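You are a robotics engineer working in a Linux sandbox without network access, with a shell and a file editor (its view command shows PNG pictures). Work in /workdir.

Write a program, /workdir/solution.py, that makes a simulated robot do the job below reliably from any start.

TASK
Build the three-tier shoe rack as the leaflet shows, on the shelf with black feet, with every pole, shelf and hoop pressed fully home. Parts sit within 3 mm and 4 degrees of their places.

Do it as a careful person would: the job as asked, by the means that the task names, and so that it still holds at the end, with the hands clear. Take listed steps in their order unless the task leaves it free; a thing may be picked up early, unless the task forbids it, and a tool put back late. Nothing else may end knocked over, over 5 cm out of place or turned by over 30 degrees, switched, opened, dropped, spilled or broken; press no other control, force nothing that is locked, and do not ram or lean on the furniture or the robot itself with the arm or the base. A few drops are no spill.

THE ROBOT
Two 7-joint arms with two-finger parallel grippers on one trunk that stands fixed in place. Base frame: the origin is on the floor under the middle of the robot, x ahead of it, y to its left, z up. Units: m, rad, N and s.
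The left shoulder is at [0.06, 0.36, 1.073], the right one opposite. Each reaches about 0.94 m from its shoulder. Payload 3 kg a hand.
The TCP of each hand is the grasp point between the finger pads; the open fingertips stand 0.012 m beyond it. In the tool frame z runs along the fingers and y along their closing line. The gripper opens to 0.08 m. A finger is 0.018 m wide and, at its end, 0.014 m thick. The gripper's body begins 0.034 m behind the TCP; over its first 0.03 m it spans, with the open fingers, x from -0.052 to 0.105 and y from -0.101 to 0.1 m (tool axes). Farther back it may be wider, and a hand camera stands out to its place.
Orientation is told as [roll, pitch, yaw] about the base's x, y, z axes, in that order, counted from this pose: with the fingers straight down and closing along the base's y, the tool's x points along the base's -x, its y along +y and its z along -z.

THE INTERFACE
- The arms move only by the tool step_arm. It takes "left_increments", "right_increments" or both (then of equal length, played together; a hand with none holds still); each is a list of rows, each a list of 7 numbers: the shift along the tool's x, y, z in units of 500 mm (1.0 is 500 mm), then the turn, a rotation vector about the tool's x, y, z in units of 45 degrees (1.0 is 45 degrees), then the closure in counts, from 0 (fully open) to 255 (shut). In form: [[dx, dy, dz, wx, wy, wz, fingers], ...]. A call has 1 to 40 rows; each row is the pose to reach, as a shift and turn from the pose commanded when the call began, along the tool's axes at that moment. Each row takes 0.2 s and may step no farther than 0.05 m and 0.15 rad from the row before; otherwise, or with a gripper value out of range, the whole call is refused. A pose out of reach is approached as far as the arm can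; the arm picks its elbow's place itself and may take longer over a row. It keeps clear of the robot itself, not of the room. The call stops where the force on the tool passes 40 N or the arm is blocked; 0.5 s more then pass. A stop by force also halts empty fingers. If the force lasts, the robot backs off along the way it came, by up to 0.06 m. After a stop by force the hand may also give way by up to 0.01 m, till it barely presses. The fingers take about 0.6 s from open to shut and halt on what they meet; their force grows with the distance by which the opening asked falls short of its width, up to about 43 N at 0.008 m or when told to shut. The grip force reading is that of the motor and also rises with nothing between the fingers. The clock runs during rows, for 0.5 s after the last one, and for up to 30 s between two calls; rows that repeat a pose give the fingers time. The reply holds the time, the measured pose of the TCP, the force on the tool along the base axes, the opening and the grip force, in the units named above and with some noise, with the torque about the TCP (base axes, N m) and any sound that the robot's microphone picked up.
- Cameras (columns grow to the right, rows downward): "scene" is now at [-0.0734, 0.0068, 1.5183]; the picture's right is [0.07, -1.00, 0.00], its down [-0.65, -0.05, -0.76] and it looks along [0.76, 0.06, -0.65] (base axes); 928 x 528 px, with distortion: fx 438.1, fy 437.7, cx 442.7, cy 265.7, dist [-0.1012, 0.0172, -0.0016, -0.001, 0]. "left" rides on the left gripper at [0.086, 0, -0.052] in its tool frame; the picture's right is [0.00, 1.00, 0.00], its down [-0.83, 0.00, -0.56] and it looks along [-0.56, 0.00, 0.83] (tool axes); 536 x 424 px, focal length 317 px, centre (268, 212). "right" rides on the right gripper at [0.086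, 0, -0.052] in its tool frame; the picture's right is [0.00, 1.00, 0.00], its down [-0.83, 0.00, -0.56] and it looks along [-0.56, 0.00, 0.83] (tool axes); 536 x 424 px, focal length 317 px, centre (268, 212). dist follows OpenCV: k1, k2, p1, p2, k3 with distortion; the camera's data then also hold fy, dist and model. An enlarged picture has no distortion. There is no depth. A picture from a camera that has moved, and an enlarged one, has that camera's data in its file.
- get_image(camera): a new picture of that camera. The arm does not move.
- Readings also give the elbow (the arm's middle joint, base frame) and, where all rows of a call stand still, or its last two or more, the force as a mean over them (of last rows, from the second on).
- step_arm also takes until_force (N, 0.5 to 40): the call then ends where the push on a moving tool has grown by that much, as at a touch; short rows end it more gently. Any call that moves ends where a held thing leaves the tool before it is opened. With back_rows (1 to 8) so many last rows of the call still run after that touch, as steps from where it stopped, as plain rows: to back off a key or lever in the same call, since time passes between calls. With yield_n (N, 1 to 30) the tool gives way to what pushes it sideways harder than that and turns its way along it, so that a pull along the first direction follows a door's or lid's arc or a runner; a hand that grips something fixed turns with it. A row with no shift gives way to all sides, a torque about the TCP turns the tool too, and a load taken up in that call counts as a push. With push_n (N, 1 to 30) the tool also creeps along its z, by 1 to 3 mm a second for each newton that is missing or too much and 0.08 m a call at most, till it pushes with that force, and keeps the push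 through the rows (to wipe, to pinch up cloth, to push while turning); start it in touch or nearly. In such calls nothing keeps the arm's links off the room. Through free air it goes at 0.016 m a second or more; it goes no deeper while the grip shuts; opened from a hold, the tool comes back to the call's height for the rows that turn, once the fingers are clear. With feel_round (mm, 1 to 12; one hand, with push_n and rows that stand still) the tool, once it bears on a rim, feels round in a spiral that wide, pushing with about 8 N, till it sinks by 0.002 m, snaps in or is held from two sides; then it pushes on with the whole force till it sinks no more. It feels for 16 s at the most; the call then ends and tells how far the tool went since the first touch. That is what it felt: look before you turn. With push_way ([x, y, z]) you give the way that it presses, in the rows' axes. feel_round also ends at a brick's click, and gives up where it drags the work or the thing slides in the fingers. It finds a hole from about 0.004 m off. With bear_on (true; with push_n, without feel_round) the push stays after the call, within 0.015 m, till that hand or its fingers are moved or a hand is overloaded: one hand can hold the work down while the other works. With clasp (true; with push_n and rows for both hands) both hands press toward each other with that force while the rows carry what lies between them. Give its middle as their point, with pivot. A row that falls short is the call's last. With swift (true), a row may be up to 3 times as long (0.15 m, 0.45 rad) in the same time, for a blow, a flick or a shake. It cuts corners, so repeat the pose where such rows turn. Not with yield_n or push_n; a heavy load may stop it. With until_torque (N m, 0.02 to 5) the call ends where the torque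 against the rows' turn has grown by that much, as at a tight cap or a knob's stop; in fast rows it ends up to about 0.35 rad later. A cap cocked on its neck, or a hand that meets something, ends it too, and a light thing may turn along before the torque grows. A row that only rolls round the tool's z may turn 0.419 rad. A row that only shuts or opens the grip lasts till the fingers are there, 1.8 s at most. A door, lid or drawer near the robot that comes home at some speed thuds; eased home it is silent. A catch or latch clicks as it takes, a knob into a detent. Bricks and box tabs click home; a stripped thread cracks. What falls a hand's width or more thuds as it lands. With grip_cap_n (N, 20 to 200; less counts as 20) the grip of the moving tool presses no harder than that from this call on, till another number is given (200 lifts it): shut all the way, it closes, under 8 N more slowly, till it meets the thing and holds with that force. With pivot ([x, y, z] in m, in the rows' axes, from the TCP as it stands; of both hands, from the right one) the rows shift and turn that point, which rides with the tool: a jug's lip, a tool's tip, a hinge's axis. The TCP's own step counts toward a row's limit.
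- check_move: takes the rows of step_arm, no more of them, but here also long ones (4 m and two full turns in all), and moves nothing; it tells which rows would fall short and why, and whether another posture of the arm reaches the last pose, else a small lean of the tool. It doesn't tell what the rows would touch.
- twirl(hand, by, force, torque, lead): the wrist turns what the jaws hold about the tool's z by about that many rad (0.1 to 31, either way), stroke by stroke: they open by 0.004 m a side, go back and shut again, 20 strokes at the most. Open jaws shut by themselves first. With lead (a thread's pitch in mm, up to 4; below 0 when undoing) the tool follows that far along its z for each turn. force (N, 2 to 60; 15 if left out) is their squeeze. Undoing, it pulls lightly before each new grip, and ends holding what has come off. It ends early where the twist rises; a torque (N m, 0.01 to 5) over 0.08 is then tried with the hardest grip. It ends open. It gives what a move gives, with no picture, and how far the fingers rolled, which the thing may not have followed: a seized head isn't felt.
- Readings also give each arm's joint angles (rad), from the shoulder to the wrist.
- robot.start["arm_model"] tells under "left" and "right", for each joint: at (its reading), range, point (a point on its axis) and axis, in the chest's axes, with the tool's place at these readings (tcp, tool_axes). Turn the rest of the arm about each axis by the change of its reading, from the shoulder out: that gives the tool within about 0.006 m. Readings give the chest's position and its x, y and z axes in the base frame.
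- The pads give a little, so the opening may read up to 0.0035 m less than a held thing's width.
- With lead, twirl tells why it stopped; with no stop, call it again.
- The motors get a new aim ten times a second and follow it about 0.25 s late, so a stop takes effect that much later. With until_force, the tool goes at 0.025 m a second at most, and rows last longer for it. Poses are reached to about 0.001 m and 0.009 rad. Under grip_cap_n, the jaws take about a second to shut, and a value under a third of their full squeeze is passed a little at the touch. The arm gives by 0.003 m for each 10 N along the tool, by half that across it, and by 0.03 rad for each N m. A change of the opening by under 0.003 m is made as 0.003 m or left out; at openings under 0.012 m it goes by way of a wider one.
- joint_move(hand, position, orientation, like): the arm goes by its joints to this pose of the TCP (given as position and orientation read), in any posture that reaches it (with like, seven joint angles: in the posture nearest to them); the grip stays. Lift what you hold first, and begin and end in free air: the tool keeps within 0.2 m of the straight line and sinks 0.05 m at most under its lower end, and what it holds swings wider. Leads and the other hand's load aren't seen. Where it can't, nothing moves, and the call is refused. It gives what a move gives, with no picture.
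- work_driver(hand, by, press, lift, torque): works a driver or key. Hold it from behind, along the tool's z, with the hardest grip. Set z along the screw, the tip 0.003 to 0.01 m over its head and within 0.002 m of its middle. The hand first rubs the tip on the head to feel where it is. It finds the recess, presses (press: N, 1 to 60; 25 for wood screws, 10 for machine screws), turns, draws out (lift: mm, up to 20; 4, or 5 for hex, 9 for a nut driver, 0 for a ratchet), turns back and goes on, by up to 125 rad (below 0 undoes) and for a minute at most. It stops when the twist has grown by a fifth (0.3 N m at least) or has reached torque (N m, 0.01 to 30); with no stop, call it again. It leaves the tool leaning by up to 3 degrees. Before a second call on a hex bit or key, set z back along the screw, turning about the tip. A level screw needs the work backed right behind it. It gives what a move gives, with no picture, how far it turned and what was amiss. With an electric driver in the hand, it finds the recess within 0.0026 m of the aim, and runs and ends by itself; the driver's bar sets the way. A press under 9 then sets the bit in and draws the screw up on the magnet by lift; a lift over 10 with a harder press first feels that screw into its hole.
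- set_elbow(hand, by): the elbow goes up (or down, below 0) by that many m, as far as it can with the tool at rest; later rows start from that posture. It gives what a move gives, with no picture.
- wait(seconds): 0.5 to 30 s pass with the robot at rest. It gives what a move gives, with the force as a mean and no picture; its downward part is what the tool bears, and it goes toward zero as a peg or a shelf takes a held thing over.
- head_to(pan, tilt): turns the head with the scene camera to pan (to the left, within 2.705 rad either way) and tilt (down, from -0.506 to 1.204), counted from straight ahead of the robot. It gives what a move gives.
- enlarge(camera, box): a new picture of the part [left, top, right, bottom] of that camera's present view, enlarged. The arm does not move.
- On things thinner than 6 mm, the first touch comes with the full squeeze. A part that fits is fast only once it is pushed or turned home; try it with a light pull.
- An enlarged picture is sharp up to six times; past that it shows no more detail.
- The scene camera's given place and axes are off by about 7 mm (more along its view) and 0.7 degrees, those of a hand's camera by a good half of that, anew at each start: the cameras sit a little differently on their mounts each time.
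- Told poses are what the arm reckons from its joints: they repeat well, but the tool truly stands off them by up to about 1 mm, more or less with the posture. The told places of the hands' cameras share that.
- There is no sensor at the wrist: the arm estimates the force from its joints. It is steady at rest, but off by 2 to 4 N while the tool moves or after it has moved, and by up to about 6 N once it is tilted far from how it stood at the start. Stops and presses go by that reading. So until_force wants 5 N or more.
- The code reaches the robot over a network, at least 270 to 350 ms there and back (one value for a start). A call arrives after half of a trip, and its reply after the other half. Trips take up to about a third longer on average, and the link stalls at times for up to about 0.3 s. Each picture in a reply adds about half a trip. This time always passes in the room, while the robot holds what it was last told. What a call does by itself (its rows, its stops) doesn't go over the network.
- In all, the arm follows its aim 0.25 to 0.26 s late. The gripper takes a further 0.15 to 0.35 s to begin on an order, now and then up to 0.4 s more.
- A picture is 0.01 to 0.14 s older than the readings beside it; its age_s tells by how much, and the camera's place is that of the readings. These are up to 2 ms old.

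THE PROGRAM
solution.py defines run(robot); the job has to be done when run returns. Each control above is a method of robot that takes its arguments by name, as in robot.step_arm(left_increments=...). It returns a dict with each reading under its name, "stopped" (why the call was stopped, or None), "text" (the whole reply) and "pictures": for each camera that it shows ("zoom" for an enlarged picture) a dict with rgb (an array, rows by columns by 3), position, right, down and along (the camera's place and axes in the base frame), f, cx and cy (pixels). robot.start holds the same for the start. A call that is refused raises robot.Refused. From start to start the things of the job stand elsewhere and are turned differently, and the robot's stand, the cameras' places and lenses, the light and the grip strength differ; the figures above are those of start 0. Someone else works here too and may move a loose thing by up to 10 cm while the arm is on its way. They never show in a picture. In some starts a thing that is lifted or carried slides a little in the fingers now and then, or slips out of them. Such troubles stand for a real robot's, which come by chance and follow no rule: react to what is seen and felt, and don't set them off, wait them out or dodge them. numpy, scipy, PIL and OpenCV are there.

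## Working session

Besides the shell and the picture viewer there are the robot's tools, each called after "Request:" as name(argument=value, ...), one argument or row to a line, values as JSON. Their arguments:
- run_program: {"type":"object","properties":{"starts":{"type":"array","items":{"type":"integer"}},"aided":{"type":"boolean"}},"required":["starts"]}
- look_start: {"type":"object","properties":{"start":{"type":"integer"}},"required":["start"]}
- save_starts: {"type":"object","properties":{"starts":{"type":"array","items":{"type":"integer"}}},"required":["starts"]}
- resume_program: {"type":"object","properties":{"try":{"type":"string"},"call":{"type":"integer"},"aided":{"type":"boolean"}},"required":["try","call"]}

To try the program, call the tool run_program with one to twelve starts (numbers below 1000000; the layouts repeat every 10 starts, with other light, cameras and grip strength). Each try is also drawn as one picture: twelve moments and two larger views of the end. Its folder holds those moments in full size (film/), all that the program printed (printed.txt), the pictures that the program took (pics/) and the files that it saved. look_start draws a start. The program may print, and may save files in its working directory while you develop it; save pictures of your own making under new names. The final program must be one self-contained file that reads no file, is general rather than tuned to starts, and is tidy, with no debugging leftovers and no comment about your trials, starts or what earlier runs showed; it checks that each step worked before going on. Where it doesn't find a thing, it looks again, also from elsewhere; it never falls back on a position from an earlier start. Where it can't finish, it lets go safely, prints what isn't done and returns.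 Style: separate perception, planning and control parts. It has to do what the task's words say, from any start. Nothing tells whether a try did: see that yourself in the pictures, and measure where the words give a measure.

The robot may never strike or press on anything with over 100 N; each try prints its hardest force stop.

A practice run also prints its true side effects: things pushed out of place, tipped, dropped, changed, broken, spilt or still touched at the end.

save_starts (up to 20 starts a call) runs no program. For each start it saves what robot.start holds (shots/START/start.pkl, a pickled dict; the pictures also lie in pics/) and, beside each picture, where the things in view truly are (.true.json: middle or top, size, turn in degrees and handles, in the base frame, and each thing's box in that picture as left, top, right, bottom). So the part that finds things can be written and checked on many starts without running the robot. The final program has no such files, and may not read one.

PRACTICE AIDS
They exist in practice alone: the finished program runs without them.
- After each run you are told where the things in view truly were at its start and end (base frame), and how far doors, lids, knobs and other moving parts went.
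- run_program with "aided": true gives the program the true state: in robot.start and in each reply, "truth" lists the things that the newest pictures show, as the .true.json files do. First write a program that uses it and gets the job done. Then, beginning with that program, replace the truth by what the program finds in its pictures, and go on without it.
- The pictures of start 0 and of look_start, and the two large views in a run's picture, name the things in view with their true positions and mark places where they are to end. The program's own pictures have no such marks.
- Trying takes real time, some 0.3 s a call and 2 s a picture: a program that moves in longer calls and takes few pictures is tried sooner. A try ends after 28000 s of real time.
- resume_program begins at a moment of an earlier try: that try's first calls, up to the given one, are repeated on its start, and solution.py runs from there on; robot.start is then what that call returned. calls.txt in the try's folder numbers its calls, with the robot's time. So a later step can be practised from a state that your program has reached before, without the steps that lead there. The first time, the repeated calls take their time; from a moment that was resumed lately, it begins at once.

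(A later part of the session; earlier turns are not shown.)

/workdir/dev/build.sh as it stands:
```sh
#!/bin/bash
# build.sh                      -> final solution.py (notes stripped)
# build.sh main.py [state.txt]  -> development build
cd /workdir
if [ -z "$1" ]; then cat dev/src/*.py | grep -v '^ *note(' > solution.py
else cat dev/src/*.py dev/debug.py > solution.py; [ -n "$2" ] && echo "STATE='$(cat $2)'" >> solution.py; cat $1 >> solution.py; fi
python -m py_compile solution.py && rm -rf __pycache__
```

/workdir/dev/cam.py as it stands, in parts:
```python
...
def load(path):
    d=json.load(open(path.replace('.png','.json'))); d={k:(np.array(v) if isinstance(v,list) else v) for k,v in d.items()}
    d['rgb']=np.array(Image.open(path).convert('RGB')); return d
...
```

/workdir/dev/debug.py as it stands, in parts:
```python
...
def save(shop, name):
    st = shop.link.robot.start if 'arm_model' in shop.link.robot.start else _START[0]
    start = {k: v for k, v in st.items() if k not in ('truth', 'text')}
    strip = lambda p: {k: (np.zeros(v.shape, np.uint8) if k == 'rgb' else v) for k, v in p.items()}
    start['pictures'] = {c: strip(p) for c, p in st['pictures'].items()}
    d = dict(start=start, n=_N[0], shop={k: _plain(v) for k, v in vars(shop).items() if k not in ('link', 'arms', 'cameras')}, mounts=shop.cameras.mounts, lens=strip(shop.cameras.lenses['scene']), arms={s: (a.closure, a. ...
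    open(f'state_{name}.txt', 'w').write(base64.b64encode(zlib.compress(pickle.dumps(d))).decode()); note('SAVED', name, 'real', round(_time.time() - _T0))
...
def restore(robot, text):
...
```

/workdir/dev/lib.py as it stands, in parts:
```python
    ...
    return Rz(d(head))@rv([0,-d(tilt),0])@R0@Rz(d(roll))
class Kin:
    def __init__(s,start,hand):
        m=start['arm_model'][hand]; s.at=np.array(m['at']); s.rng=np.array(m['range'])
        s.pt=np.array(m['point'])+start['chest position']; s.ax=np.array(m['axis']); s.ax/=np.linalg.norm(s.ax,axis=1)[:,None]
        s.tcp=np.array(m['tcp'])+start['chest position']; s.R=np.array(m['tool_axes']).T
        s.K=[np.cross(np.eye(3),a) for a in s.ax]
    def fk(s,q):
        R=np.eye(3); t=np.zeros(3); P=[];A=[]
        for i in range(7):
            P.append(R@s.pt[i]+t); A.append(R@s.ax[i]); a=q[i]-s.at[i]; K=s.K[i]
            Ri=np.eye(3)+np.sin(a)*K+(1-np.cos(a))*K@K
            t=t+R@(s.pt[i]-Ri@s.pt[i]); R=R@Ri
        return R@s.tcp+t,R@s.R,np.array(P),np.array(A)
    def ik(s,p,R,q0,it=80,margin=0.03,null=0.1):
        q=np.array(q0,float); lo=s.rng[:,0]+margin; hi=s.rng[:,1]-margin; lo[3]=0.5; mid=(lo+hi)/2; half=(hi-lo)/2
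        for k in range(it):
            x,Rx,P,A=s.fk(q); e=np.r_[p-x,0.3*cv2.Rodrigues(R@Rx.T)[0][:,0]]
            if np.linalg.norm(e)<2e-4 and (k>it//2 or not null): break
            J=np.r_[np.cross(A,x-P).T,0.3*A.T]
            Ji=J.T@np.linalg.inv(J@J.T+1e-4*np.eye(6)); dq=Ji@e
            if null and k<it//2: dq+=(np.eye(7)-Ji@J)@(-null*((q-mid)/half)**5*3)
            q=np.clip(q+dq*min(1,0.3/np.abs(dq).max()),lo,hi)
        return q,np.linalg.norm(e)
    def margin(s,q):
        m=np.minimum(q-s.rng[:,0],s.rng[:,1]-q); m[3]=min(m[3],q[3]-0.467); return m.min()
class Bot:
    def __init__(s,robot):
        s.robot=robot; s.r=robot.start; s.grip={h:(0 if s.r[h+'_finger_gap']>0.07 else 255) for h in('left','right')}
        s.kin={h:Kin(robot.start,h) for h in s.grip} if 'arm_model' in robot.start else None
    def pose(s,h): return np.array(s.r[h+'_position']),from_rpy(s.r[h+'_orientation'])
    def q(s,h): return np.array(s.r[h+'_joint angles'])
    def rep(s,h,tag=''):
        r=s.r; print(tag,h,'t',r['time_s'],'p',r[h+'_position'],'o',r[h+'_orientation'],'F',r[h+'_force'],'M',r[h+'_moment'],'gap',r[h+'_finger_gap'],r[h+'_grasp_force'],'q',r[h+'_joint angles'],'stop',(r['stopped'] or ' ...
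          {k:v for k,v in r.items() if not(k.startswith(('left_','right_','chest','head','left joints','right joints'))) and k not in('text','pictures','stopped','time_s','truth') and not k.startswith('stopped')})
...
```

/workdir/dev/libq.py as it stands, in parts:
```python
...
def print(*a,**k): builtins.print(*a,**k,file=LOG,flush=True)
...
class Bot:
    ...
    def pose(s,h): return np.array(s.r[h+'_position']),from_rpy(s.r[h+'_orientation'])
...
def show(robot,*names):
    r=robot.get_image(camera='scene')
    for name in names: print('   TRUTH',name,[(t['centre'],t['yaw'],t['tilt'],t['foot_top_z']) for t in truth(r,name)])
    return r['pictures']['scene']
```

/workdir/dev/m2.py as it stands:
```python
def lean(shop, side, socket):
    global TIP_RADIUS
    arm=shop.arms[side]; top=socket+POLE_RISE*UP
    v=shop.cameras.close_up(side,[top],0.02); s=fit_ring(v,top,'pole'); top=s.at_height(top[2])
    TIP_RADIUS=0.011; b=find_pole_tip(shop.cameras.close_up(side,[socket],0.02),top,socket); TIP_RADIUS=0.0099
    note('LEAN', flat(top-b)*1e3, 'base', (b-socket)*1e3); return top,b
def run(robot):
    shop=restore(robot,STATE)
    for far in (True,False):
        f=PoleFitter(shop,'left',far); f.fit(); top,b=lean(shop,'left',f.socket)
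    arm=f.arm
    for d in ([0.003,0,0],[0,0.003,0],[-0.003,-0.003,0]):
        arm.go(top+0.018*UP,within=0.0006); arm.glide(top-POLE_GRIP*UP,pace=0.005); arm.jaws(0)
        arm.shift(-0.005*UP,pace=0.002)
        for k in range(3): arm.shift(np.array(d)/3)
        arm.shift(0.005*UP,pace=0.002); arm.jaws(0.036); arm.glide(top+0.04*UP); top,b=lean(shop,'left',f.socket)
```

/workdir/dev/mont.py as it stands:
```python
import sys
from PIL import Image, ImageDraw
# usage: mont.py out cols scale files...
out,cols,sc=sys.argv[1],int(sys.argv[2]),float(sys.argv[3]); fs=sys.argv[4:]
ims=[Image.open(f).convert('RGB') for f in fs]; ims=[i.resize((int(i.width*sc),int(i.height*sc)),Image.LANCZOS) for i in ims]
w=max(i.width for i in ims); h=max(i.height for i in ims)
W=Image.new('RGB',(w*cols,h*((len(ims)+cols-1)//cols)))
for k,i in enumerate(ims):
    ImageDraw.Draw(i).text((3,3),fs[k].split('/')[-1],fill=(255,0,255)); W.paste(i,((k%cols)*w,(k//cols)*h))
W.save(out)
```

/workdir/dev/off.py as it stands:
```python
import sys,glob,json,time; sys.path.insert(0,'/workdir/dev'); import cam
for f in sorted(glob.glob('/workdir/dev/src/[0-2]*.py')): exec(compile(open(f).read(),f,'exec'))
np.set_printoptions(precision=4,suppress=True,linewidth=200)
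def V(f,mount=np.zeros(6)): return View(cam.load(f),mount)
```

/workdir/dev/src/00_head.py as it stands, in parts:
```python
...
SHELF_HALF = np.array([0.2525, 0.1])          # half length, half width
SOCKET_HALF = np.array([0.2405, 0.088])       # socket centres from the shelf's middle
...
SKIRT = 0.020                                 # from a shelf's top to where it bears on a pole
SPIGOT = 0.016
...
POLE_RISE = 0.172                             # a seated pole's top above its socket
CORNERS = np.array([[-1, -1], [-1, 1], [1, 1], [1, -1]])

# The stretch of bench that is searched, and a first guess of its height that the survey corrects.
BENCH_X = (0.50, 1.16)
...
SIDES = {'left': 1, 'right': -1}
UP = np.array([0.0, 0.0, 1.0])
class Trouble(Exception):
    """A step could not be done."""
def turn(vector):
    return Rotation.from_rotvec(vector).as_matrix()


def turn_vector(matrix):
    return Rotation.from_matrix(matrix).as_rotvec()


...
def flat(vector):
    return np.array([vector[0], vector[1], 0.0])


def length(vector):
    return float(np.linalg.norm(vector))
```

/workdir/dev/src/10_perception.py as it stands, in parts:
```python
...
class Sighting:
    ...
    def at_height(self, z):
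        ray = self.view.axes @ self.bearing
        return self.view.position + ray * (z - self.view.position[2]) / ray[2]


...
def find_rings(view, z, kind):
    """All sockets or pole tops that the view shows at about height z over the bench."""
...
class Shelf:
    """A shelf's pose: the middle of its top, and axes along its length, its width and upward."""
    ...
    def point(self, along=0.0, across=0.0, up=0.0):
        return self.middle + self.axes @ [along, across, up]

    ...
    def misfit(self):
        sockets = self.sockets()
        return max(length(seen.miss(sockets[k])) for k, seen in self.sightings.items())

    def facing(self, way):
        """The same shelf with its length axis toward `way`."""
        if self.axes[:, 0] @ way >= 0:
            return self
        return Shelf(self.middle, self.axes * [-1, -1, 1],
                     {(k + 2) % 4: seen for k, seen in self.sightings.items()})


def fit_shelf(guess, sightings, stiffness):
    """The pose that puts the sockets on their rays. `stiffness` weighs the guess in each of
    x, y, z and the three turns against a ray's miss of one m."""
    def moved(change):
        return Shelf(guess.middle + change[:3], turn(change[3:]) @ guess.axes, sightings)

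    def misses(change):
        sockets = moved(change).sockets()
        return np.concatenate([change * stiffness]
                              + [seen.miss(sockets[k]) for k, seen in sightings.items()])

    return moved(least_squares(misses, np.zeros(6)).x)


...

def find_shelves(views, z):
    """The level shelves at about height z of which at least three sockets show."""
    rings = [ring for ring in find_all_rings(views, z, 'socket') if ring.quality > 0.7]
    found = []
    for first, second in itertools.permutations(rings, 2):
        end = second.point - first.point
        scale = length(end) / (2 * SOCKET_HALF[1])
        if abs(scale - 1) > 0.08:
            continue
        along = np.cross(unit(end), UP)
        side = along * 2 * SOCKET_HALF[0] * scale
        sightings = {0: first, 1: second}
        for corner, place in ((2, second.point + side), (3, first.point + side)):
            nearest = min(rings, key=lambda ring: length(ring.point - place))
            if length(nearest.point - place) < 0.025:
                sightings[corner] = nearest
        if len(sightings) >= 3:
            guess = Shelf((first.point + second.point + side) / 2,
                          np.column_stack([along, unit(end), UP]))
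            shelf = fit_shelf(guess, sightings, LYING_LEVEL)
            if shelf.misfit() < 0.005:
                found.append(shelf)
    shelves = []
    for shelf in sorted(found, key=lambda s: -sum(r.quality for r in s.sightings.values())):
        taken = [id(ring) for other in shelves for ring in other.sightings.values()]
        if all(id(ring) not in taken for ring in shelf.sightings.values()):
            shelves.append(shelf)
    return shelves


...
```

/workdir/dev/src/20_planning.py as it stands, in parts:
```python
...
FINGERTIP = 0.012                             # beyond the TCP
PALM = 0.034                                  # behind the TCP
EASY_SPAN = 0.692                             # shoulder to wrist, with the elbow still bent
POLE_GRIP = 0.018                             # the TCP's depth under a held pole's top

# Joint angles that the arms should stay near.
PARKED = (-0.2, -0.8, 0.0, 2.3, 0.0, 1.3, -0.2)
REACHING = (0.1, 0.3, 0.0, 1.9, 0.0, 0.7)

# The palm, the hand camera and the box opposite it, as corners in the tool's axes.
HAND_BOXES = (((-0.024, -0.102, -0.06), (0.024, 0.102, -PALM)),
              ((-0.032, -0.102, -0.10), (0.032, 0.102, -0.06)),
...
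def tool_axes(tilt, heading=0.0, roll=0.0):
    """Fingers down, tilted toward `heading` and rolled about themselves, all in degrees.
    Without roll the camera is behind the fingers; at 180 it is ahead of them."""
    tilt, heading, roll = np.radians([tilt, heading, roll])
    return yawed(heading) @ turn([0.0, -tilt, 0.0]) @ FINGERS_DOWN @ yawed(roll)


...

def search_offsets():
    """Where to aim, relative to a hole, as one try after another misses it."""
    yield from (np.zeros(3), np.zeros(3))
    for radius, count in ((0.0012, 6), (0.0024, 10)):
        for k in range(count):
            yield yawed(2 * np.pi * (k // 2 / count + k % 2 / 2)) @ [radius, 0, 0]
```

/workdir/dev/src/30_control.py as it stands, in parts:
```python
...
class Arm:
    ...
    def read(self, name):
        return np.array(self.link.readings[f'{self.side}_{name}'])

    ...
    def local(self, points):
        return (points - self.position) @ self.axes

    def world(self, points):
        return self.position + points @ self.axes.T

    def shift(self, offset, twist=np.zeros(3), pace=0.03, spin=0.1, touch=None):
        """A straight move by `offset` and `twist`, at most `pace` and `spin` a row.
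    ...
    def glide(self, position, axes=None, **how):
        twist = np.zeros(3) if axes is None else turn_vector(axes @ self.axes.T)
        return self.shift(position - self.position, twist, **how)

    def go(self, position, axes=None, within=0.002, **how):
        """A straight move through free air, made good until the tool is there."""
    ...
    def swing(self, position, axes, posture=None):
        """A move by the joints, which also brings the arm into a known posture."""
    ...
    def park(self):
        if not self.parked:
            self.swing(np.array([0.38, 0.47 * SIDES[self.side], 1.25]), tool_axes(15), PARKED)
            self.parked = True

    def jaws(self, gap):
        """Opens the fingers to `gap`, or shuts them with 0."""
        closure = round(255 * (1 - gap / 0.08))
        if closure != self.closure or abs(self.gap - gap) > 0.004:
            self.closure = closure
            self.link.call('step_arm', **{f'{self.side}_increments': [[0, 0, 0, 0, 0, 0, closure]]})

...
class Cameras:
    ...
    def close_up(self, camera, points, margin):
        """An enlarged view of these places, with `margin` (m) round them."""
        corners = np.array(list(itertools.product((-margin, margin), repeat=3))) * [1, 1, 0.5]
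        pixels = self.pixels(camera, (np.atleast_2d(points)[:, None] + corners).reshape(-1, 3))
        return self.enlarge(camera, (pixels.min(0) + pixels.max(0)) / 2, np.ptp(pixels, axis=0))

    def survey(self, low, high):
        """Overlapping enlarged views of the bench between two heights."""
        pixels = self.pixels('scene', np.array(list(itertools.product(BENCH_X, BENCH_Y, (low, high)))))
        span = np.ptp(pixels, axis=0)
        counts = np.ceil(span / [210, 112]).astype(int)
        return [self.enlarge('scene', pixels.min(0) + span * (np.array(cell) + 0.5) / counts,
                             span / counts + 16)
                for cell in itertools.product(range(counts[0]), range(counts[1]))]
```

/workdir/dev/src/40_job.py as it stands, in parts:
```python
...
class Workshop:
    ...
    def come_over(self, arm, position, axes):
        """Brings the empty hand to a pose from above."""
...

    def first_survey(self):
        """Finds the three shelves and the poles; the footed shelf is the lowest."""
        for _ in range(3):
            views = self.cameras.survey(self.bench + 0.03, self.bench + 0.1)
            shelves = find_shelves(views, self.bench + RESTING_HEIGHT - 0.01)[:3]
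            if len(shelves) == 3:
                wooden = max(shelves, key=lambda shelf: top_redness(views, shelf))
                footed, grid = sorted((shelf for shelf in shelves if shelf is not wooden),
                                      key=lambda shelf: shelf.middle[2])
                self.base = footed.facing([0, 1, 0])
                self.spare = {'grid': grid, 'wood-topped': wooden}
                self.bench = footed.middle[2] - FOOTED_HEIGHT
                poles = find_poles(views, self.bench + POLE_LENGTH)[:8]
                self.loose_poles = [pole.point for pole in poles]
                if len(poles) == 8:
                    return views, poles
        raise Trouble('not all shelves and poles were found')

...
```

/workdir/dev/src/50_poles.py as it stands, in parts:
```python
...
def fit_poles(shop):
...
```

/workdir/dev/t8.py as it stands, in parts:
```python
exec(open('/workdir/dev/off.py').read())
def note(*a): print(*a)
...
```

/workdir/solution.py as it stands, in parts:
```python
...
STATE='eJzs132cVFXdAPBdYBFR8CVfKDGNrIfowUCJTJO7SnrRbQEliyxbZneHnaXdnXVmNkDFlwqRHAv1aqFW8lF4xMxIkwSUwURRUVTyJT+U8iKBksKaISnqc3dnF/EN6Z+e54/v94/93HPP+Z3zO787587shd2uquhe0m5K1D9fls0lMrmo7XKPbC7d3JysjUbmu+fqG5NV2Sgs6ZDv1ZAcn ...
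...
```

```bash
cd /workdir
cat dev/cam.py | head -40; python dev/mont.py /tmp/m.png 1 1.0 runs/016_start4/pics/005_scene.png; cat runs/016_start4/pics/005_scene.json; sed -n '/drag\|grasp/p' dev/e7.py | head; cat dev/e7.py | head -60
```

```text
import numpy as np, json, cv2
from PIL import Image
def load(path):
    d=json.load(open(path.replace('.png','.json'))); d={k:(np.array(v) if isinstance(v,list) else v) for k,v in d.items()}
    d['rgb']=np.array(Image.open(path).convert('RGB')); return d
def ray(p,uv):
    uv=np.atleast_2d(np.array(uv,float))
    K=np.array([[p['f'],0,p['cx']],[0,p.get('fy',p['f']),p['cy']],[0,0,1]])
    n=cv2.undistortPoints(uv[:,None,:],K,np.array(p.get('dist',np.zeros(5)),float))[:,0]
    return n[:,:1]*p['right']+n[:,1:]*p['down']+p['along']
def onz(p,uv,z):
    r=ray(p,uv); return p['position']+r*((z-p['position'][2])/r[:,2:])
def proj(p,X):
    X=np.atleast_2d(X)-p['position']; c=np.c_[X@p['right'],X@p['down'],X@p['along']]
    K=np.array([[p['f'],0,p['cx']],[0,p.get('fy',p['f']),p['cy']],[0,0,1]])
    return cv2.projectPoints(c,np.zeros(3),np.zeros(3),K,np.array(p.get('dist',np.zeros(5)),float))[0][:,0]
{"position": [-0.0696, -0.0001, 1.5262], "right": [-0.0008, -1.0, 0.0], "down": [-0.5818, 0.0004, -0.8134], "along": [0.8134, -0.0006, -0.5818], "f": 434.7, "cx": 442.7, "cy": 265.7, "fy": 434.3, "dist": [-0.1012, 0.0172, -0.0016, -0.001, 0], "model": "radial", "age_s": 0.131}SG={'left':1,'right':-1}
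NAT=[0.1,0.3,0,1.9,0,0.7,0.1]
def park(b,h): b.jmove(h,[0.38,SG[h]*0.47,1.25],ori(15),like=[-0.2,-0.8,0,2.3,0,1.3,-0.2],tag='park')
def run(robot):
    b=Bot(robot); h='left'
    robot.head_to(pan=0,tilt=0.3); park(b,'right')
    T=np.array([0.63,0.27,0.928]); b.grip[h]=128
    b.jmove(h,T+[0,0,0.08],ori(0,0,0),like=NAT); b.jaw(h,128)
    b.move(h,T-[0,0,0.018],ori(0),step=0.02); b.jaw(h,255); b.by(h,[0,0,0.25])
    pic=b.img('scene')
    for roll,q7 in((0,0),(90,-1.5),(180,-3),(-90,1.5)):
        b.jmove(h,[0.56,0.08,1.24],ori(0,0,roll),like=NAT[:6]+[q7])
        b.zoom_at('scene',pic,[0.56,0.08,1.28],3)
    b.zoom_at('scene',pic,[0.56,0.08,1.11],6)
```

View /tmp/m.png

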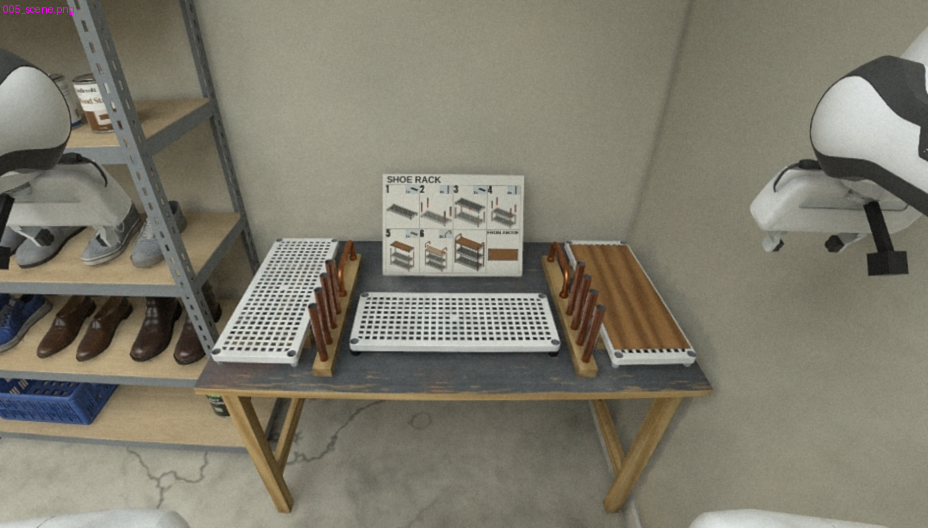

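```bash
cd /workdir && python - <<'E'
import sys; sys.path.insert(0,'dev'); import cam, numpy as np
p=cam.load('runs/016_start4/pics/005_scene.png')
b=cam.onz(p,[[383,276],[522,276]],0.74); print(b, np.linalg.norm(b[0]-b[1]))
for z in (0.95,0.98,1.0,1.02,1.05):
    t=cam.onz(p,[[382.5,175],[524,176]],z); print(z,t.round(3).tolist(),np.linalg.norm(t[0]-t[1]))
E
cat dev/e6.py; python - <<'E'
import pickle
s=pickle.load(open('/workdir/shots/4/start.pkl','rb')); print(s['arm_model']['left']['range'])
E
```

```text
[[ 0.97622812  0.17903179  0.74      ]
 [ 0.97573187 -0.24040091  0.74      ]] 0.41943299097856346
0.95 [[1.242, 0.194, 0.95], [1.235, -0.264, 0.95]] 0.4583931185624999
0.98 [[1.174, 0.184, 0.98], [1.167, -0.251, 0.98]] 0.43452676389940553
1.0 [[1.128, 0.177, 1.0], [1.122, -0.241, 1.0]] 0.41861586079067586
1.02 [[1.082, 0.17, 1.02], [1.077, -0.232, 1.02]] 0.40270495768194625
1.05 [[1.014, 0.16, 1.05], [1.009, -0.218, 1.05]] 0.37883860301885186
SG={'left':1,'right':-1}
NAT=[0.1,0.3,0,1.9,0,0.7,0.1]
def park(b,h): b.jmove(h,[0.38,SG[h]*0.47,1.25],ori(15),like=[-0.2,-0.8,0,2.3,0,1.3,-0.2],tag='park')
def run(robot):
    b=Bot(robot); h='right'; N='wood-topped shelf'
    robot.head_to(pan=0,tilt=0.62)
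    park(b,'left'); park(b,'right')
    g=truth(robot.get_image(camera='scene'),N)[0]; c=np.array(g['centre']); a=np.radians(g['yaw']); u=np.array([np.cos(a),np.sin(a),0])
    need=c[0]-0.793
    if need>0.003:
        D=c-u*0.05; D[2]=0.92
        b.jmove(h,D,ori(10),like=NAT); b.jaw(h,100)
        D[2]=0.83; b.move(h,D); b.by(h,[0,0,-0.03],step=0.003,until_force=6,tag='touch')
        b.by(h,[0,0,-0.004],hold=2,tag='lean')
        b.by(h,-(need+0.004)*u,step=0.006,hold=2,tag='drag'); b.by(h,[0,0,0.1])
    b.jaw(h,105)
    park(b,h)
    g=truth(robot.get_image(camera='scene'),N)[0]; print(g); c=np.array(g['centre']); a=np.radians(g['yaw']); u=np.array([np.cos(a),np.sin(a),0]); v=np.cross(Z,u)
    R=ori(90,g['yaw'],90); P=c-u*(0.2525-0.038); P[2]=0.80
    off=np.clip(-0.488-(P-0.21*u)[1],0,0.04); P+=v*off; print('off',off)
    pre=P-u*0.065
    b.jmove(h,pre+[0,0,0.08],R,like=[-0.5,0.4,0.1,2.6,2.6,1.5,-1.5])
    b.move(h,pre,R,tag='pre')
    b.move(h,P,R,step=0.006,tag='in',until_force=10)
    b.wait(); b.rep(h,'w'); show(robot,N)
    b.jaw(h,255); b.wait(); b.rep(h,'w')
    b.img(h); show(robot,N)
    for dz in(0.01,0.02,0.04,0.04):
        b.by(h,[0,0,dz],step=0.01,hold=2,tag='up'); show(robot,N)
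    b.img(h)
    b.wait(10); b.rep(h,'w'); show(robot,N)
[[-2.86234, 2.86234], [-1.72788, 1.72788], [-2.86234, 2.86234], [0.10472, 3.03687], [-2.86234, 2.86234], [-0.57596, 3.12414], [-3.64774, 2.07694]]
```

```bash
cd /workdir && cat > dev/k4.py <<'E'
exec(open('/workdir/dev/off.py').read())
import pickle
src=open('/workdir/dev/lib.py').read(); exec(src[src.index('class Kin'):src.index('class Bot')])
s=pickle.load(open('/workdir/shots/4/start.pkl','rb')); K=Kin(s,'left')
CAM=np.array([0.086,0,-0.052])
for z in (0.951,1.143):
  for cx in (.75,.79):
    for head in (0,):
        C=np.array([cx-0.24,-0.035+0.03,z+0.42]); R=tool_axes(63.7,head,180); p=C-R@CAM
        for like in ([0,-0.3,-0.8,1.6,0,1.8,-3.0],[-0.7,-0.3,0,1.6,0,1.8,-3.0],[-0.7,0,0,1.6,-0.8,1.8,-2.5]):
            q,e=K.ik(p,R,like); print(z,cx,p,q.round(2),round(e,4),'elbow',K.fk(q)[2][3].round(2))
for z,y0,xg in ((1.045,.422,.765),(1.24,.455,.73)):
    q=np.array([-0.5,0.4,0.1,2.6,2.6,1.5,-1.5]); R=tool_axes(90,0,-90); q,e=K.ik(np.array([.58,y0,.8]),R,q); print('grasp',q.round(2))
    for zz in np.linspace(.85,z,5):
        q,e=K.ik(np.array([.58,y0,zz]),tool_axes(95,0,-90),q); print('lift',round(zz,2),q.round(2),round(e,4))
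    for t in np.linspace(0,1,7)[1:]:
        R=tool_axes(95,-90*t,-90); w=np.array([.37+(xg-.37)*t*t,y0+(.39-y0)*t,z-0.018]); q,e=K.ik(w+0.21*R[:,2],R,q); print(round(t,2),q.round(2),round(e,4),'elbow',K.fk(q)[2][3].round(2))
E
python dev/k4.py
```

```text
0.951 0.75 [ 0.5185 -0.005   1.2709] [-0.36 -0.54  0.95  2.22 -0.6   0.4  -1.95] 0.0 elbow [-0.03  0.26  1.37]
0.951 0.75 [ 0.5185 -0.005   1.2709] [-0.55 -0.74  1.1   2.25 -0.08  0.32 -2.32] 0.0 elbow [-0.06  0.2   1.33]
0.951 0.75 [ 0.5185 -0.005   1.2709] [-0.36 -0.54  0.95  2.22 -0.59  0.39 -1.96] 0.0 elbow [-0.03  0.25  1.37]
0.951 0.79 [ 0.5585 -0.005   1.2709] [-0.46 -0.41  1.02  2.12 -0.74  0.4  -1.88] 0.0 elbow [0.01 0.26 1.38]
0.951 0.79 [ 0.5585 -0.005   1.2709] [-0.69 -0.66  1.18  2.17 -0.14  0.29 -2.3 ] 0.0 elbow [-0.02  0.19  1.34]
0.951 0.79 [ 0.5585 -0.005   1.2709] [-0.48 -0.42  1.03  2.12 -0.72  0.4  -1.89] 0.0 elbow [0.01 0.26 1.38]
1.143 0.75 [ 0.5185 -0.005   1.4629] [-0.11 -0.35  0.74  1.73 -0.57  0.82 -2.22] 0.0 elbow [0.02 0.3  1.39]
1.143 0.75 [ 0.5185 -0.005   1.4629] [-0.49 -0.54  0.95  1.76 -0.18  0.74 -2.45] 0.0 elbow [-0.02  0.24  1.37]
1.143 0.75 [ 0.5185 -0.005   1.4629] [-0.23 -0.39  0.82  1.74 -0.48  0.79 -2.27] 0.0 elbow [0.01 0.29 1.39]
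1.143 0.79 [ 0.5585 -0.005   1.4629] [-0.13 -0.22  0.77  1.64 -0.67  0.83 -2.19] 0.0 elbow [0.06 0.3  1.39]
1.143 0.79 [ 0.5585 -0.005   1.4629] [-0.63 -0.44  1.07  1.67 -0.24  0.72 -2.43] 0.0 elbow [0.02 0.24 1.38]
1.143 0.79 [ 0.5585 -0.005   1.4629] [-0.29 -0.26  0.89  1.65 -0.58  0.8  -2.24] 0.0 elbow [0.05 0.29 1.39]
grasp [-1.39  1.13  0.83  2.47  2.44  1.2  -2.27]
lift 0.85 [-1.5   1.12  0.94  2.53  2.4   1.2  -2.29] 0.0
lift 0.9 [-1.62  1.07  1.09  2.59  2.49  1.12 -2.31] 0.0
lift 0.95 [-1.73  1.02  1.26  2.64  2.59  1.04 -2.32] 0.0
lift 1.0 [-1.84  0.97  1.43  2.66  2.7   0.96 -2.31] 0.0
lift 1.04 [-1.94  0.9   1.62  2.67  2.82  0.88 -2.27] 0.0
0.17 [-1.86  0.8   1.65  2.63  2.61  0.79 -2.01] 0.0 elbow [0.07 0.6  1.3 ]
0.33 [-1.7   0.78  1.61  2.55  2.36  0.72 -1.77] 0.0 elbow [0.11 0.59 1.3 ]
0.5 [-1.5   0.81  1.52  2.42  2.03  0.66 -1.51] 0.0 elbow [0.16 0.58 1.29]
0.67 [-1.27  0.8   1.37  2.25  1.65  0.73 -1.16] 0.0 elbow [0.21 0.56 1.28]
0.83 [-0.97  0.81  1.12  1.97  1.32  0.95 -0.85] 0.0 elbow [0.26 0.53 1.26]
1.0 [-0.6   0.95  0.82  1.47  1.09  1.29 -0.57] 0.0 elbow [0.33 0.48 1.21]
grasp [-1.4   1.06  0.81  2.44  2.41  1.18 -2.18]
lift 0.85 [-1.54  1.08  0.93  2.5   2.36  1.16 -2.22] 0.0
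lift 0.95 [-1.77  0.96  1.25  2.61  2.54  1.   -2.22] 0.0
lift 1.04 [-2.    0.84  1.63  2.64  2.74  0.84 -2.15] 0.0
lift 1.14 [-2.36  0.62  2.13  2.59  2.83  0.68 -1.87] 0.0136
lift 1.24 [-2.81  0.53  2.64  2.45  2.83  0.48 -1.56] 0.0086
0.17 [-2.28  0.74  2.28  2.41  2.71  0.36 -1.7 ] 0.0 elbow [-0.01  0.53  1.34]
0.33 [-2.02  0.81  2.18  2.37  2.38  0.3  -1.47] 0.0 elbow [0.03 0.57 1.32]
0.5 [-1.75  0.91  2.06  2.31  1.91  0.25 -1.12] 0.0 elbow [0.09 0.6  1.3 ]
0.67 [-1.58  0.86  1.91  2.23  1.43  0.45 -0.7 ] 0.0 elbow [0.14 0.58 1.3 ]
0.83 [-1.33  0.69  1.61  1.99  1.25  0.85 -0.49] 0.0 elbow [0.19 0.53 1.32]
1.0 [-0.88  0.74  1.19  1.57  1.06  1.2  -0.31] 0.0 elbow [0.27 0.49 1.29]
```

```bash
cd /workdir && cat > dev/k5.py <<'E'
exec(open('/workdir/dev/off.py').read())
import pickle
src=open('/workdir/dev/lib.py').read(); exec(src[src.index('class Kin'):src.index('class Bot')])
s=pickle.load(open('/workdir/shots/4/start.pkl','rb')); K=Kin(s,'left')
def ik(p,R,q0,ey):
    def r(q):
        x,Rx,P,A=K.fk(q); return np.r_[p-x,0.3*turn_vector(R@Rx.T),0.1*(P[3][1]-ey),1e-4*(q-q0)]
    o=least_squares(r,q0); return o.x
for y0 in (.42,.455,.488):
  for dy in (0.05,0.09):
    print('wrist y',y0,'elbow dy',dy); q=np.array([-0.5,0.4,0.1,2.6,2.6,1.5,-1.5])
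    for x,z,tilt,h in ((.37,.8,90,0),(.37,.9,95,0),(.39,1.0,95,0),(.41,1.1,95,-3),(.43,1.22,95,-6),(.45,1.22,95,-25),(.55,1.22,95,-55),(.73,1.2,95,-90)):
        R=tool_axes(tilt,h,-90); q=ik(np.array([x,y0,z])+0.21*R[:,2],R,q,0.36+dy+(y0-.36)*.3); print('  ',x,z,h,q.round(2),K.fk(q)[2][3].round(2))
E
python dev/k5.py
```

```text
wrist y 0.42 elbow dy 0.05
   0.37 0.8 0 [-0.29  0.65  0.08  2.54  2.91  1.61 -1.63] [0.31 0.43 1.28]
   0.37 0.9 0 [-0.58  0.3   0.35  2.69  2.89  1.47 -1.63] [0.22 0.43 1.35]
   0.39 1.0 0 [-4.94 -0.17  4.75  2.66  2.92  1.15 -1.64] [0.13 0.43 1.38]
   0.41 1.1 -3 [-5.61 -0.29  5.48  2.54  2.9   0.84 -1.6 ] [0.07 0.43 1.39]
   0.43 1.22 -6 [-5.72 -0.37  5.67  2.31  2.86  0.51 -1.52] [0.04 0.43 1.39]
   0.45 1.22 -25 [-5.63 -0.36  5.66  2.32  2.4   0.6  -1.12] [0.05 0.43 1.39]
   0.55 1.22 -55 [-5.02 -0.24  5.07  2.16  1.84  0.95 -0.7 ] [0.12 0.43 1.39]
   0.73 1.2 -90 [-3.66 -0.49  3.68  1.56  1.41  1.54 -0.42] [0.27 0.43 1.32]
wrist y 0.42 elbow dy 0.09
   0.37 0.8 0 [-0.5   0.67  0.24  2.54  2.83  1.58 -1.73] [0.3  0.47 1.27]
   0.37 0.9 0 [-0.91  0.37  0.65  2.68  2.83  1.44 -1.73] [0.21 0.47 1.34]
   0.39 1.0 0 [-1.78  0.3   1.57  2.66  2.89  1.12 -1.74] [0.12 0.47 1.38]
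   0.41 1.1 -3 [-2.23  0.39  2.1   2.54  2.9   0.81 -1.73] [0.07 0.47 1.38]
   0.43 1.22 -6 [-2.33  0.46  2.3   2.3   2.92  0.48 -1.7 ] [0.04 0.47 1.38]
   0.45 1.22 -25 [-2.22  0.45  2.29  2.3   2.42  0.51 -1.24] [0.06 0.47 1.38]
   0.55 1.22 -55 [-1.73  0.38  1.83  2.15  1.77  0.83 -0.73] [0.12 0.47 1.37]
   0.73 1.2 -90 [-0.77  0.61  0.9   1.57  1.24  1.39 -0.39] [0.27 0.47 1.3 ]
wrist y 0.455 elbow dy 0.05
   0.37 0.8 0 [-0.31  0.65  0.01  2.52  2.84  1.6  -1.59] [0.3  0.44 1.27]
   0.37 0.9 0 [-0.61  0.31  0.29  2.67  2.8   1.46 -1.59] [0.21 0.44 1.35]
   0.39 1.0 0 [-1.79  0.18  1.51  2.64  2.82  1.14 -1.59] [0.13 0.44 1.38]
   0.41 1.1 -3 [-2.44  0.3   2.23  2.52  2.8   0.83 -1.55] [0.07 0.44 1.39]
   0.43 1.22 -6 [-2.54  0.38  2.43  2.3   2.74  0.51 -1.45] [0.04 0.44 1.39]
   0.45 1.22 -25 [-2.47  0.38  2.43  2.32  2.29  0.62 -1.05] [0.05 0.44 1.39]
   0.55 1.22 -55 [-1.9   0.26  1.88  2.16  1.78  1.   -0.67] [0.12 0.44 1.39]
   0.73 1.2 -90 [-0.55  0.5   0.51  1.54  1.39  1.59 -0.41] [0.26 0.44 1.31]
wrist y 0.455 elbow dy 0.09
   0.37 0.8 0 [-0.53  0.67  0.18  2.51  2.76  1.56 -1.69] [0.29 0.48 1.27]
   0.37 0.9 0 [-0.96  0.37  0.6   2.66  2.74  1.42 -1.69] [0.2  0.48 1.34]
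   0.39 1.0 0 [-1.81  0.31  1.51  2.63  2.79  1.1  -1.7 ] [0.12 0.48 1.37]
   0.41 1.1 -3 [-2.23  0.41  2.02  2.51  2.8   0.79 -1.68] [0.06 0.48 1.38]
   0.43 1.22 -6 [-2.31  0.48  2.23  2.28  2.8   0.46 -1.63] [0.04 0.48 1.38]
   0.45 1.22 -25 [-2.23  0.48  2.24  2.3   2.3   0.52 -1.17] [0.05 0.48 1.38]
   0.55 1.22 -55 [-1.77  0.4   1.81  2.15  1.7   0.87 -0.69] [0.12 0.48 1.37]
   0.73 1.2 -90 [-0.8   0.62  0.88  1.55  1.22  1.45 -0.38] [0.26 0.48 1.3 ]
wrist y 0.488 elbow dy 0.05
   0.37 0.8 0 [-0.33  0.66 -0.04  2.49  2.77  1.59 -1.55] [0.3  0.45 1.27]
   0.37 0.9 0 [-0.63  0.32  0.23  2.64  2.72  1.45 -1.56] [0.21 0.45 1.35]
   0.39 1.0 0 [-1.76  0.19  1.4   2.61  2.73  1.13 -1.55] [0.13 0.45 1.38]
   0.41 1.1 -3 [-2.39  0.3   2.12  2.5   2.7   0.82 -1.5 ] [0.07 0.45 1.39]
   0.43 1.22 -6 [-2.5   0.4   2.34  2.28  2.63  0.51 -1.38] [0.04 0.45 1.39]
   0.45 1.22 -25 [-2.45  0.39  2.35  2.31  2.19  0.64 -1.  ] [0.05 0.45 1.39]
   0.55 1.22 -55 [-1.9   0.27  1.81  2.14  1.71  1.04 -0.64] [0.11 0.45 1.38]
   0.73 1.2 -90 [-0.58  0.52  0.48  1.51  1.38  1.65 -0.4 ] [0.27 0.45 1.31]
wrist y 0.488 elbow dy 0.09
   0.37 0.8 0 [-0.56  0.67  0.14  2.48  2.69  1.54 -1.65] [0.29 0.49 1.27]
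   0.37 0.9 0 [-1.    0.38  0.56  2.62  2.66  1.39 -1.66] [0.19 0.49 1.34]
   0.39 1.0 0 [-1.82  0.33  1.45  2.6   2.7   1.07 -1.66] [0.11 0.49 1.37]
   0.41 1.1 -3 [-2.22  0.42  1.95  2.48  2.7   0.77 -1.63] [0.06 0.49 1.37]
   0.43 1.22 -6 [-2.29  0.5   2.17  2.26  2.68  0.45 -1.55] [0.04 0.49 1.37]
   0.45 1.22 -25 [-2.23  0.5   2.18  2.29  2.19  0.53 -1.09] [0.05 0.49 1.37]
   0.55 1.22 -55 [-1.8   0.42  1.78  2.14  1.63  0.91 -0.65] [0.11 0.49 1.37]
   0.73 1.2 -90 [-0.83  0.63  0.86  1.52  1.19  1.5  -0.36] [0.26 0.49 1.3 ]
```

```bash
cd /workdir && python - <<'E'
p='dev/src/10_perception.py'; s=open(p).read()
old=s[s.index("def fit_shelf("):s.index("def find_shelves(")]
new='''def fit_shelf(guess, sightings, stiffness, pivot=None):
    """The pose that puts the sockets on their rays. `stiffness` weighs the guess in each of the
    pivot's x, y, z and the three turns against a ray's miss of one m."""
    pivot = guess.middle if pivot is None else pivot

    def moved(change):
        rotation = turn(change[3:])
        return Shelf(pivot + change[:3] + rotation @ (guess.middle - pivot), rotation @ guess.axes,
                     sightings)

    def misses(change):
        sockets = moved(change).sockets()
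        return np.concatenate([change * stiffness]
                              + [seen.miss(sockets[k]) for k, seen in sightings.items()])

    return moved(least_squares(misses, np.zeros(6)).x)


LYING_LEVEL = np.array([0, 0, 0, 10, 10, 0])
ON_THE_BENCH = np.array([0, 0, 1, 10, 10, 0])
IN_THE_HAND = np.array([0.02, 0.02, 0.02, 0.002, 0.002, 0.002])


def sight_end(view, shelf, end, kind, search):
    """The two sockets (or pole tops) of one end of a shelf, by corner, as far as they show."""
    places = shelf.sockets()[list(end)]
    rings = [ring for ring in find_rings(view, places[:, 2].mean(), kind) if ring.quality > 0.6]
    misses = [[ring.miss(place) for ring in rings] for place in places]
    pairs = [(length(a - b) + 0.1 * length(a + b), i, j)
             for (i, a), (j, b) in itertools.product(*map(enumerate, misses))
             if i != j and length(a + b) < 2 * search and length(a - b) < 0.004 + search / 3]
    if pairs:
        return dict(zip(end, (rings[k] for k in min(pairs)[1:])))
    return {corner: ring for corner, place in zip(end, places) for ring in rings
            if length(ring.miss(place)) < min(search, 0.006)}


'''
s=s.replace(old,new); open(p,'w').write(s)

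p='dev/src/00_head.py'; s=open(p).read()
s=s.replace("CORNERS = np.array([[-1, -1], [-1, 1], [1, 1], [1, -1]])\n","CORNERS = np.array([[-1, -1], [-1, 1], [1, 1], [1, -1]])\nENDS = ((0, 1), (2, 3))                       # the corners of each short end\n")
open(p,'w').write(s)

p='dev/src/20_planning.py'; s=open(p).read()
s=s.replace('''REACHING = (0.1, 0.3, 0.0, 1.9, 0.0, 0.7)
''','''REACHING = (0.1, 0.3, 0.0, 1.9, 0.0, 0.7)
WATCHING = (-0.3, -0.45, 0.85, 1.9, -0.5, 0.65, -2.2)
LEVEL_HAND = (-0.5, 0.4, 0.1, 2.6, 2.6, 1.5, -1.5)
''')
s=s.replace('''POLE_GRIP = 0.018                             # the TCP's depth under a held pole's top
''','''POLE_GRIP = 0.018                             # the TCP's depth under a held pole's top
WRIST = 0.21                                  # behind the TCP
WRIST_ASIDE = 0.47                            # the best y for the wrist of a level hand
CAMERA = np.array([0.086, 0.0, -0.052])       # in the tool's axes
''')
s=s.replace('''def search_offsets():''','''def watching_pose(side, middle):
    """The tool pose from which a hand's camera sees all of a shelf at `middle` from above."""
    axes = tool_axes(64, 0, 180)
    return middle + [-0.24, 0.03 * SIDES[side], 0.42] - axes @ CAMERA, axes


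def plan_shelf_grip(side, shelf):
    """The level tool's pose at a shelf's near end, with the palm against it. The grip is off
    centre where that keeps the wrist from straying out beside the bench."""
    along = shelf.axes[:, 0]
    wrist = shelf.point(-SHELF_HALF[0] + PALM - WRIST)
    across = np.clip(WRIST_ASIDE * SIDES[side] - wrist[1], -0.037, 0.025)
    return (shelf.point(-SHELF_HALF[0] + PALM, across, -0.005),
            tool_axes(90, np.degrees(np.arctan2(along[1], along[0])), -90 * SIDES[side]))


def carrying_path(start, goal):
    """Tool poses that swing a shelf round first and bring it forward late, so that its free end
    stays short of what stands at the back of the bench."""
    wrists = [position - WRIST * axes[:, 2] for position, axes in (start, goal)]
    twist = turn_vector(goal[1] @ start[1].T)
    for share in (0.25, 0.5, 0.75, 1.0):
        axes = turn(share * twist) @ start[1]
        wrist = wrists[0] + (wrists[1] - wrists[0]) * [share ** 2, share, share]
        yield wrist + WRIST * axes[:, 2], axes


def search_offsets():''')
open(p,'w').write(s)

p='dev/src/30_control.py'; s=open(p).read()
s=s.replace('''    def survey(self, low, high):''','''    def sight(self, camera, shelf, kind='socket', search=0.01):
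        """The sockets of a shelf, or the pole tops in their places, from a close-up of each end."""
        sightings = {}
        for end in ENDS:
            view = self.close_up(camera, shelf.sockets()[list(end)], 0.015 + search)
            sightings.update(sight_end(view, shelf, end, kind, search))
        return sightings

    def survey(self, low, high):''')
open(p,'w').write(s)
E
cat > dev/src/60_shelves.py <<'E'
class ShelfFitter:
    """Takes a spare shelf by its end and presses it onto the four poles. The free hand's camera
    watches from above; it sees poles and shelf alike, so its own errors cancel."""

    def __init__(self, shop, name):
        self.shop, self.name = shop, name
        self.shelf = shop.spare[name].facing([1, 0, 0])
        self.side, self.other = SIDES if self.shelf.middle[1] > 0 else reversed(SIDES)
        self.arm = shop.arms[self.side]
        self.tops = None                      # a shelf whose sockets lie at the poles' tops
        self.held = None                      # the held shelf, in the tool's axes

    def fit(self):
        self.find_tops()
        self.draw_out()
        self.take()
        self.carry()
        self.engage()
        self.let_go()
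        self.press_home()

    def find_tops(self):
        shop = self.shop
        deck = shop.deck().facing([0, -SIDES[self.side], 0])
        guess = Shelf(deck.point(up=POLE_RISE), deck.axes)
        shop.park(self.side)
        shop.watch(self.other, guess.middle)
        sightings = shop.cameras.sight(self.other, guess, 'pole')
        if len(sightings) < 4:
            raise Trouble('the tops of the poles were not found')
        self.tops = fit_shelf(guess, sightings, LYING_LEVEL)
        note('tops', self.tops.middle - guess.middle, [(1e3 * (s.at_height(self.tops.middle[2]) - self.tops.sockets()[k])).round(1)[:2] for k, s in sightings.items()], [s.quality for s in sightings.values()])

    def locate(self):
        sightings = self.shop.cameras.sight('scene', self.shelf, search=0.03)
        if len(sightings) < 3:
            raise Trouble('shelf not found')
        self.shelf = fit_shelf(self.shelf, sightings, ON_THE_BENCH)
        note('locate', self.shelf.middle, self.shelf.axes[:, 0], len(sightings), self.shelf.misfit())

    def draw_out(self):
        """Slides the shelf along its length till its end stands out over the bench's edge."""
        shop, arm = self.shop, self.arm
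        for _ in range(3):
            self.locate()
            short = plan_shelf_grip(self.side, self.shelf)[0][0] - PALM - shop.bench_edge
            if short < -0.006:
                return
            arm.jaws(0.048)
            spot = self.shelf.point(-0.05, up=FINGERTIP)
            shop.come_over(arm, spot + 0.015 * UP, tool_axes(10))
            if arm.glide(spot - 0.015 * UP, pace=0.003, touch=6):
                raise Trouble('shelf not felt')
            arm.shift(-0.004 * UP)
            way = -(short + 0.012) * self.shelf.axes[:, 0]
            arm.shift(way * 1.08, pace=0.006)
            arm.shift(0.01 * UP)
            shop.park(self.side)
            self.shelf = Shelf(self.shelf.middle + way, self.shelf.axes)
        raise Trouble('the shelf would not slide')

    def take(self):
        arm = self.arm
        grip, axes = plan_shelf_grip(self.side, self.shelf)
        before = grip - 0.06 * axes[:, 2]
        arm.jaws(0.046)
        arm.swing(before + 0.08 * UP, axes, LEVEL_HAND)
        arm.go(before, axes, within=0.001)
        arm.glide(grip + 0.004 * axes[:, 2], pace=0.006, touch=10)
        self.held = Shelf(arm.local(self.shelf.middle), arm.axes.T @ self.shelf.axes)
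        self.held.middle += [0, 0, PALM - SHELF_HALF[0] - self.held.middle[2] + 2 * (SHELF_HALF[0] - PALM)]
        arm.jaws(0)
        note('shelf gap', arm.gap, self.held.middle)
        if not 0.003 < arm.gap < 0.014:
            raise Trouble('no shelf in hand')
        droop = -DROOP[self.name] * self.shelf.axes[:, 1]
        arm.shift(0.012 * UP, pace=0.004)
        arm.shift(0.05 * UP, droop, pace=0.006)
        self.remember(Shelf(self.in_hand().middle, self.in_hand().axes), -droop)

    def in_hand(self):
        return Shelf(self.arm.world(self.held.middle), self.arm.axes @ self.held.axes)

    def remember(self, shelf, twist=np.zeros(3)):
        """Keeps a pose as the held shelf's, turned about the TCP by `twist`."""
        rotation = self.arm.axes.T @ turn(twist)
        self.held = Shelf(rotation @ (shelf.middle - self.arm.position), rotation @ shelf.axes)

    def tool_pose(self, shelf):
        """The tool's pose that brings the held shelf to that pose."""
        axes = shelf.axes @ self.held.axes.T
        return shelf.middle - axes @ self.held.middle, axes

    def hovering(self, gap, lean=0.0):
        """The shelf with the spigots of its free end `gap` over their poles, the others higher."""
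        axes = turn(lean * self.tops.axes[:, 1]) @ self.tops.axes
        free_end = self.tops.point(SOCKET_HALF[0], up=gap)
        return Shelf(free_end - axes @ [SOCKET_HALF[0], 0, -SKIRT - SPIGOT], axes)

    def look(self, search=0.008):
        """Measures the held shelf; gives each spigot's tip relative to its pole's top."""
        guess = self.in_hand()
        sightings = self.shop.cameras.sight(self.other, guess, search=search)
        if len(sightings) < 3:
            raise Trouble('held shelf not seen')
        shelf = fit_shelf(guess, sightings, IN_THE_HAND, self.arm.position)
        self.remember(shelf)
        offsets = shelf.sockets(-SKIRT - SPIGOT) - self.tops.sockets()
        note('look', len(sightings), shelf.misfit(), 'off', (offsets * 1e3).round(1).tolist(), 'vs guess', ((shelf.sockets() - guess.sockets()) * 1e3).round(1)[[0, 2]].tolist(), 'droop', self.held.axes[1, 0])
        return offsets

    def carry(self):
        arm = self.arm
        goal = self.tool_pose(self.hovering(0.055))
        rise = goal[0][2] - arm.position[2]
        arm.shift(0.1 * UP, pace=0.015)
        arm.shift((rise - 0.1) * (UP + 0.15 * self.shelf.axes[:, 0]), pace=0.015)
        for position, axes in carrying_path((arm.position, arm.axes), goal):
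            arm.glide(position, axes, pace=0.02, spin=0.04)

    def engage(self):
        arm = self.arm
        self.look(0.04)
        for gap in (0.025, 0.008):
            arm.glide(*self.tool_pose(self.hovering(gap, 0.025)), pace=0.006, spin=0.015)
            offsets = self.look()
        for _ in range(4):
            miss = flat(offsets[2:].mean(0))
            if length(miss) < 0.0006:
                break
            arm.shift(-miss)
            offsets = self.look()
        arm.shift(-(offsets[2:, 2].mean() + 0.006) * UP, pace=0.002)
        offsets = self.look()
        for _ in range(4):
            miss = flat(offsets[:2].mean(0))
            if length(miss) < 0.0006:
                break
            arm.shift(-miss)
            offsets = self.look()
        arm.shift(-(offsets[:2, 2].mean() + 0.012) * UP, pace=0.0015, touch=9)
        offsets = self.look()

    def let_go(self):
        arm = self.arm
        arm.jaws(0.046)
        arm.shift(-0.06 * arm.axes[:, 2], pace=0.012)
        self.shelf = self.hovering(-0.005)
        self.inspect()

    def inspect(self):
        sightings = self.shop.cameras.sight(self.other, self.shelf, search=0.015)
        self.shelf = fit_shelf(self.shelf, sightings, IN_THE_HAND)
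        offsets = self.shelf.sockets(-SKIRT) - self.tops.sockets()
        note('inspect', len(sightings), self.shelf.misfit(), (offsets * 1e3).round(1).tolist())
        return offsets

    def press_home(self):
        pass


DROOP = {'grid': 0.05, 'wood-topped': 0.10}


E
python - <<'E'
p='/workdir/dev/src/40_job.py'; s=open(p).read()
s=s.replace('''    def first_survey(self):''','''    def watch(self, side, middle):
        arm = self.arms[side]
        position, axes = watching_pose(side, middle)
        if length(position - arm.position) > 0.01:
            self.park(side)
            arm.swing(position, axes, WATCHING)

    def first_survey(self):''')
open(p,'w').write(s)
p='/workdir/dev/src/60_shelves.py'; s=open(p).read()
s=s.replace("        self.held.middle += [0, 0, PALM - SHELF_HALF[0] - self.held.middle[2] + 2 * (SHELF_HALF[0] - PALM)]\n","        self.held.middle[2] = SHELF_HALF[0] - PALM\n")
s=s.replace("self.remember(Shelf(self.in_hand().middle, self.in_hand().axes), -droop)","self.remember(self.in_hand(), -droop)")
open(p,'w').write(s)
E
cat > dev/m1.py <<'E'
def run(robot):
    shop = restore(robot, STATE)
    fit_poles(shop); save(shop, 'poles1')
    ShelfFitter(shop, 'grid').fit(); save(shop, 'laid1')
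E
dev/build.sh dev/m1.py runs/016_start4/state_ready.txt
cat > dev/l.sh <<'E'
#!/bin/bash
# l.sh [from-pattern] : notes and events of the last run;  l.sh -a from to : all lines
R=${R:-$(ls -d /workdir/runs/*|tail -1)}; echo $R
if [ "$1" = -a ]; then awk -v a=$2 -v b=$3 '{n=($1=="#")?$2:$1} n>=a&&n<=b' $R/log.txt | grep -v "tip score" | sed -e 's/step_ //' -e 's/STOP stopped in/STOP/' -e 's/, /,/g' | cut -c1-${W:-200}
else grep -E "^#|STOP|EXC|\{" $R/log.txt | grep -v -E "tip score|changed by as much|mount" | awk -v a=${1:-0} '{n=($1=="#")?$2:$1} n>=a' | sed -e 's/ \[.*\] g \([0-9.]*\) q \[.*\] / g \1 /' -e 's/, /,/g' | cut -c1-${W:-260}; fi
E
chmod +x dev/l.sh
```

```text
(no output)
```

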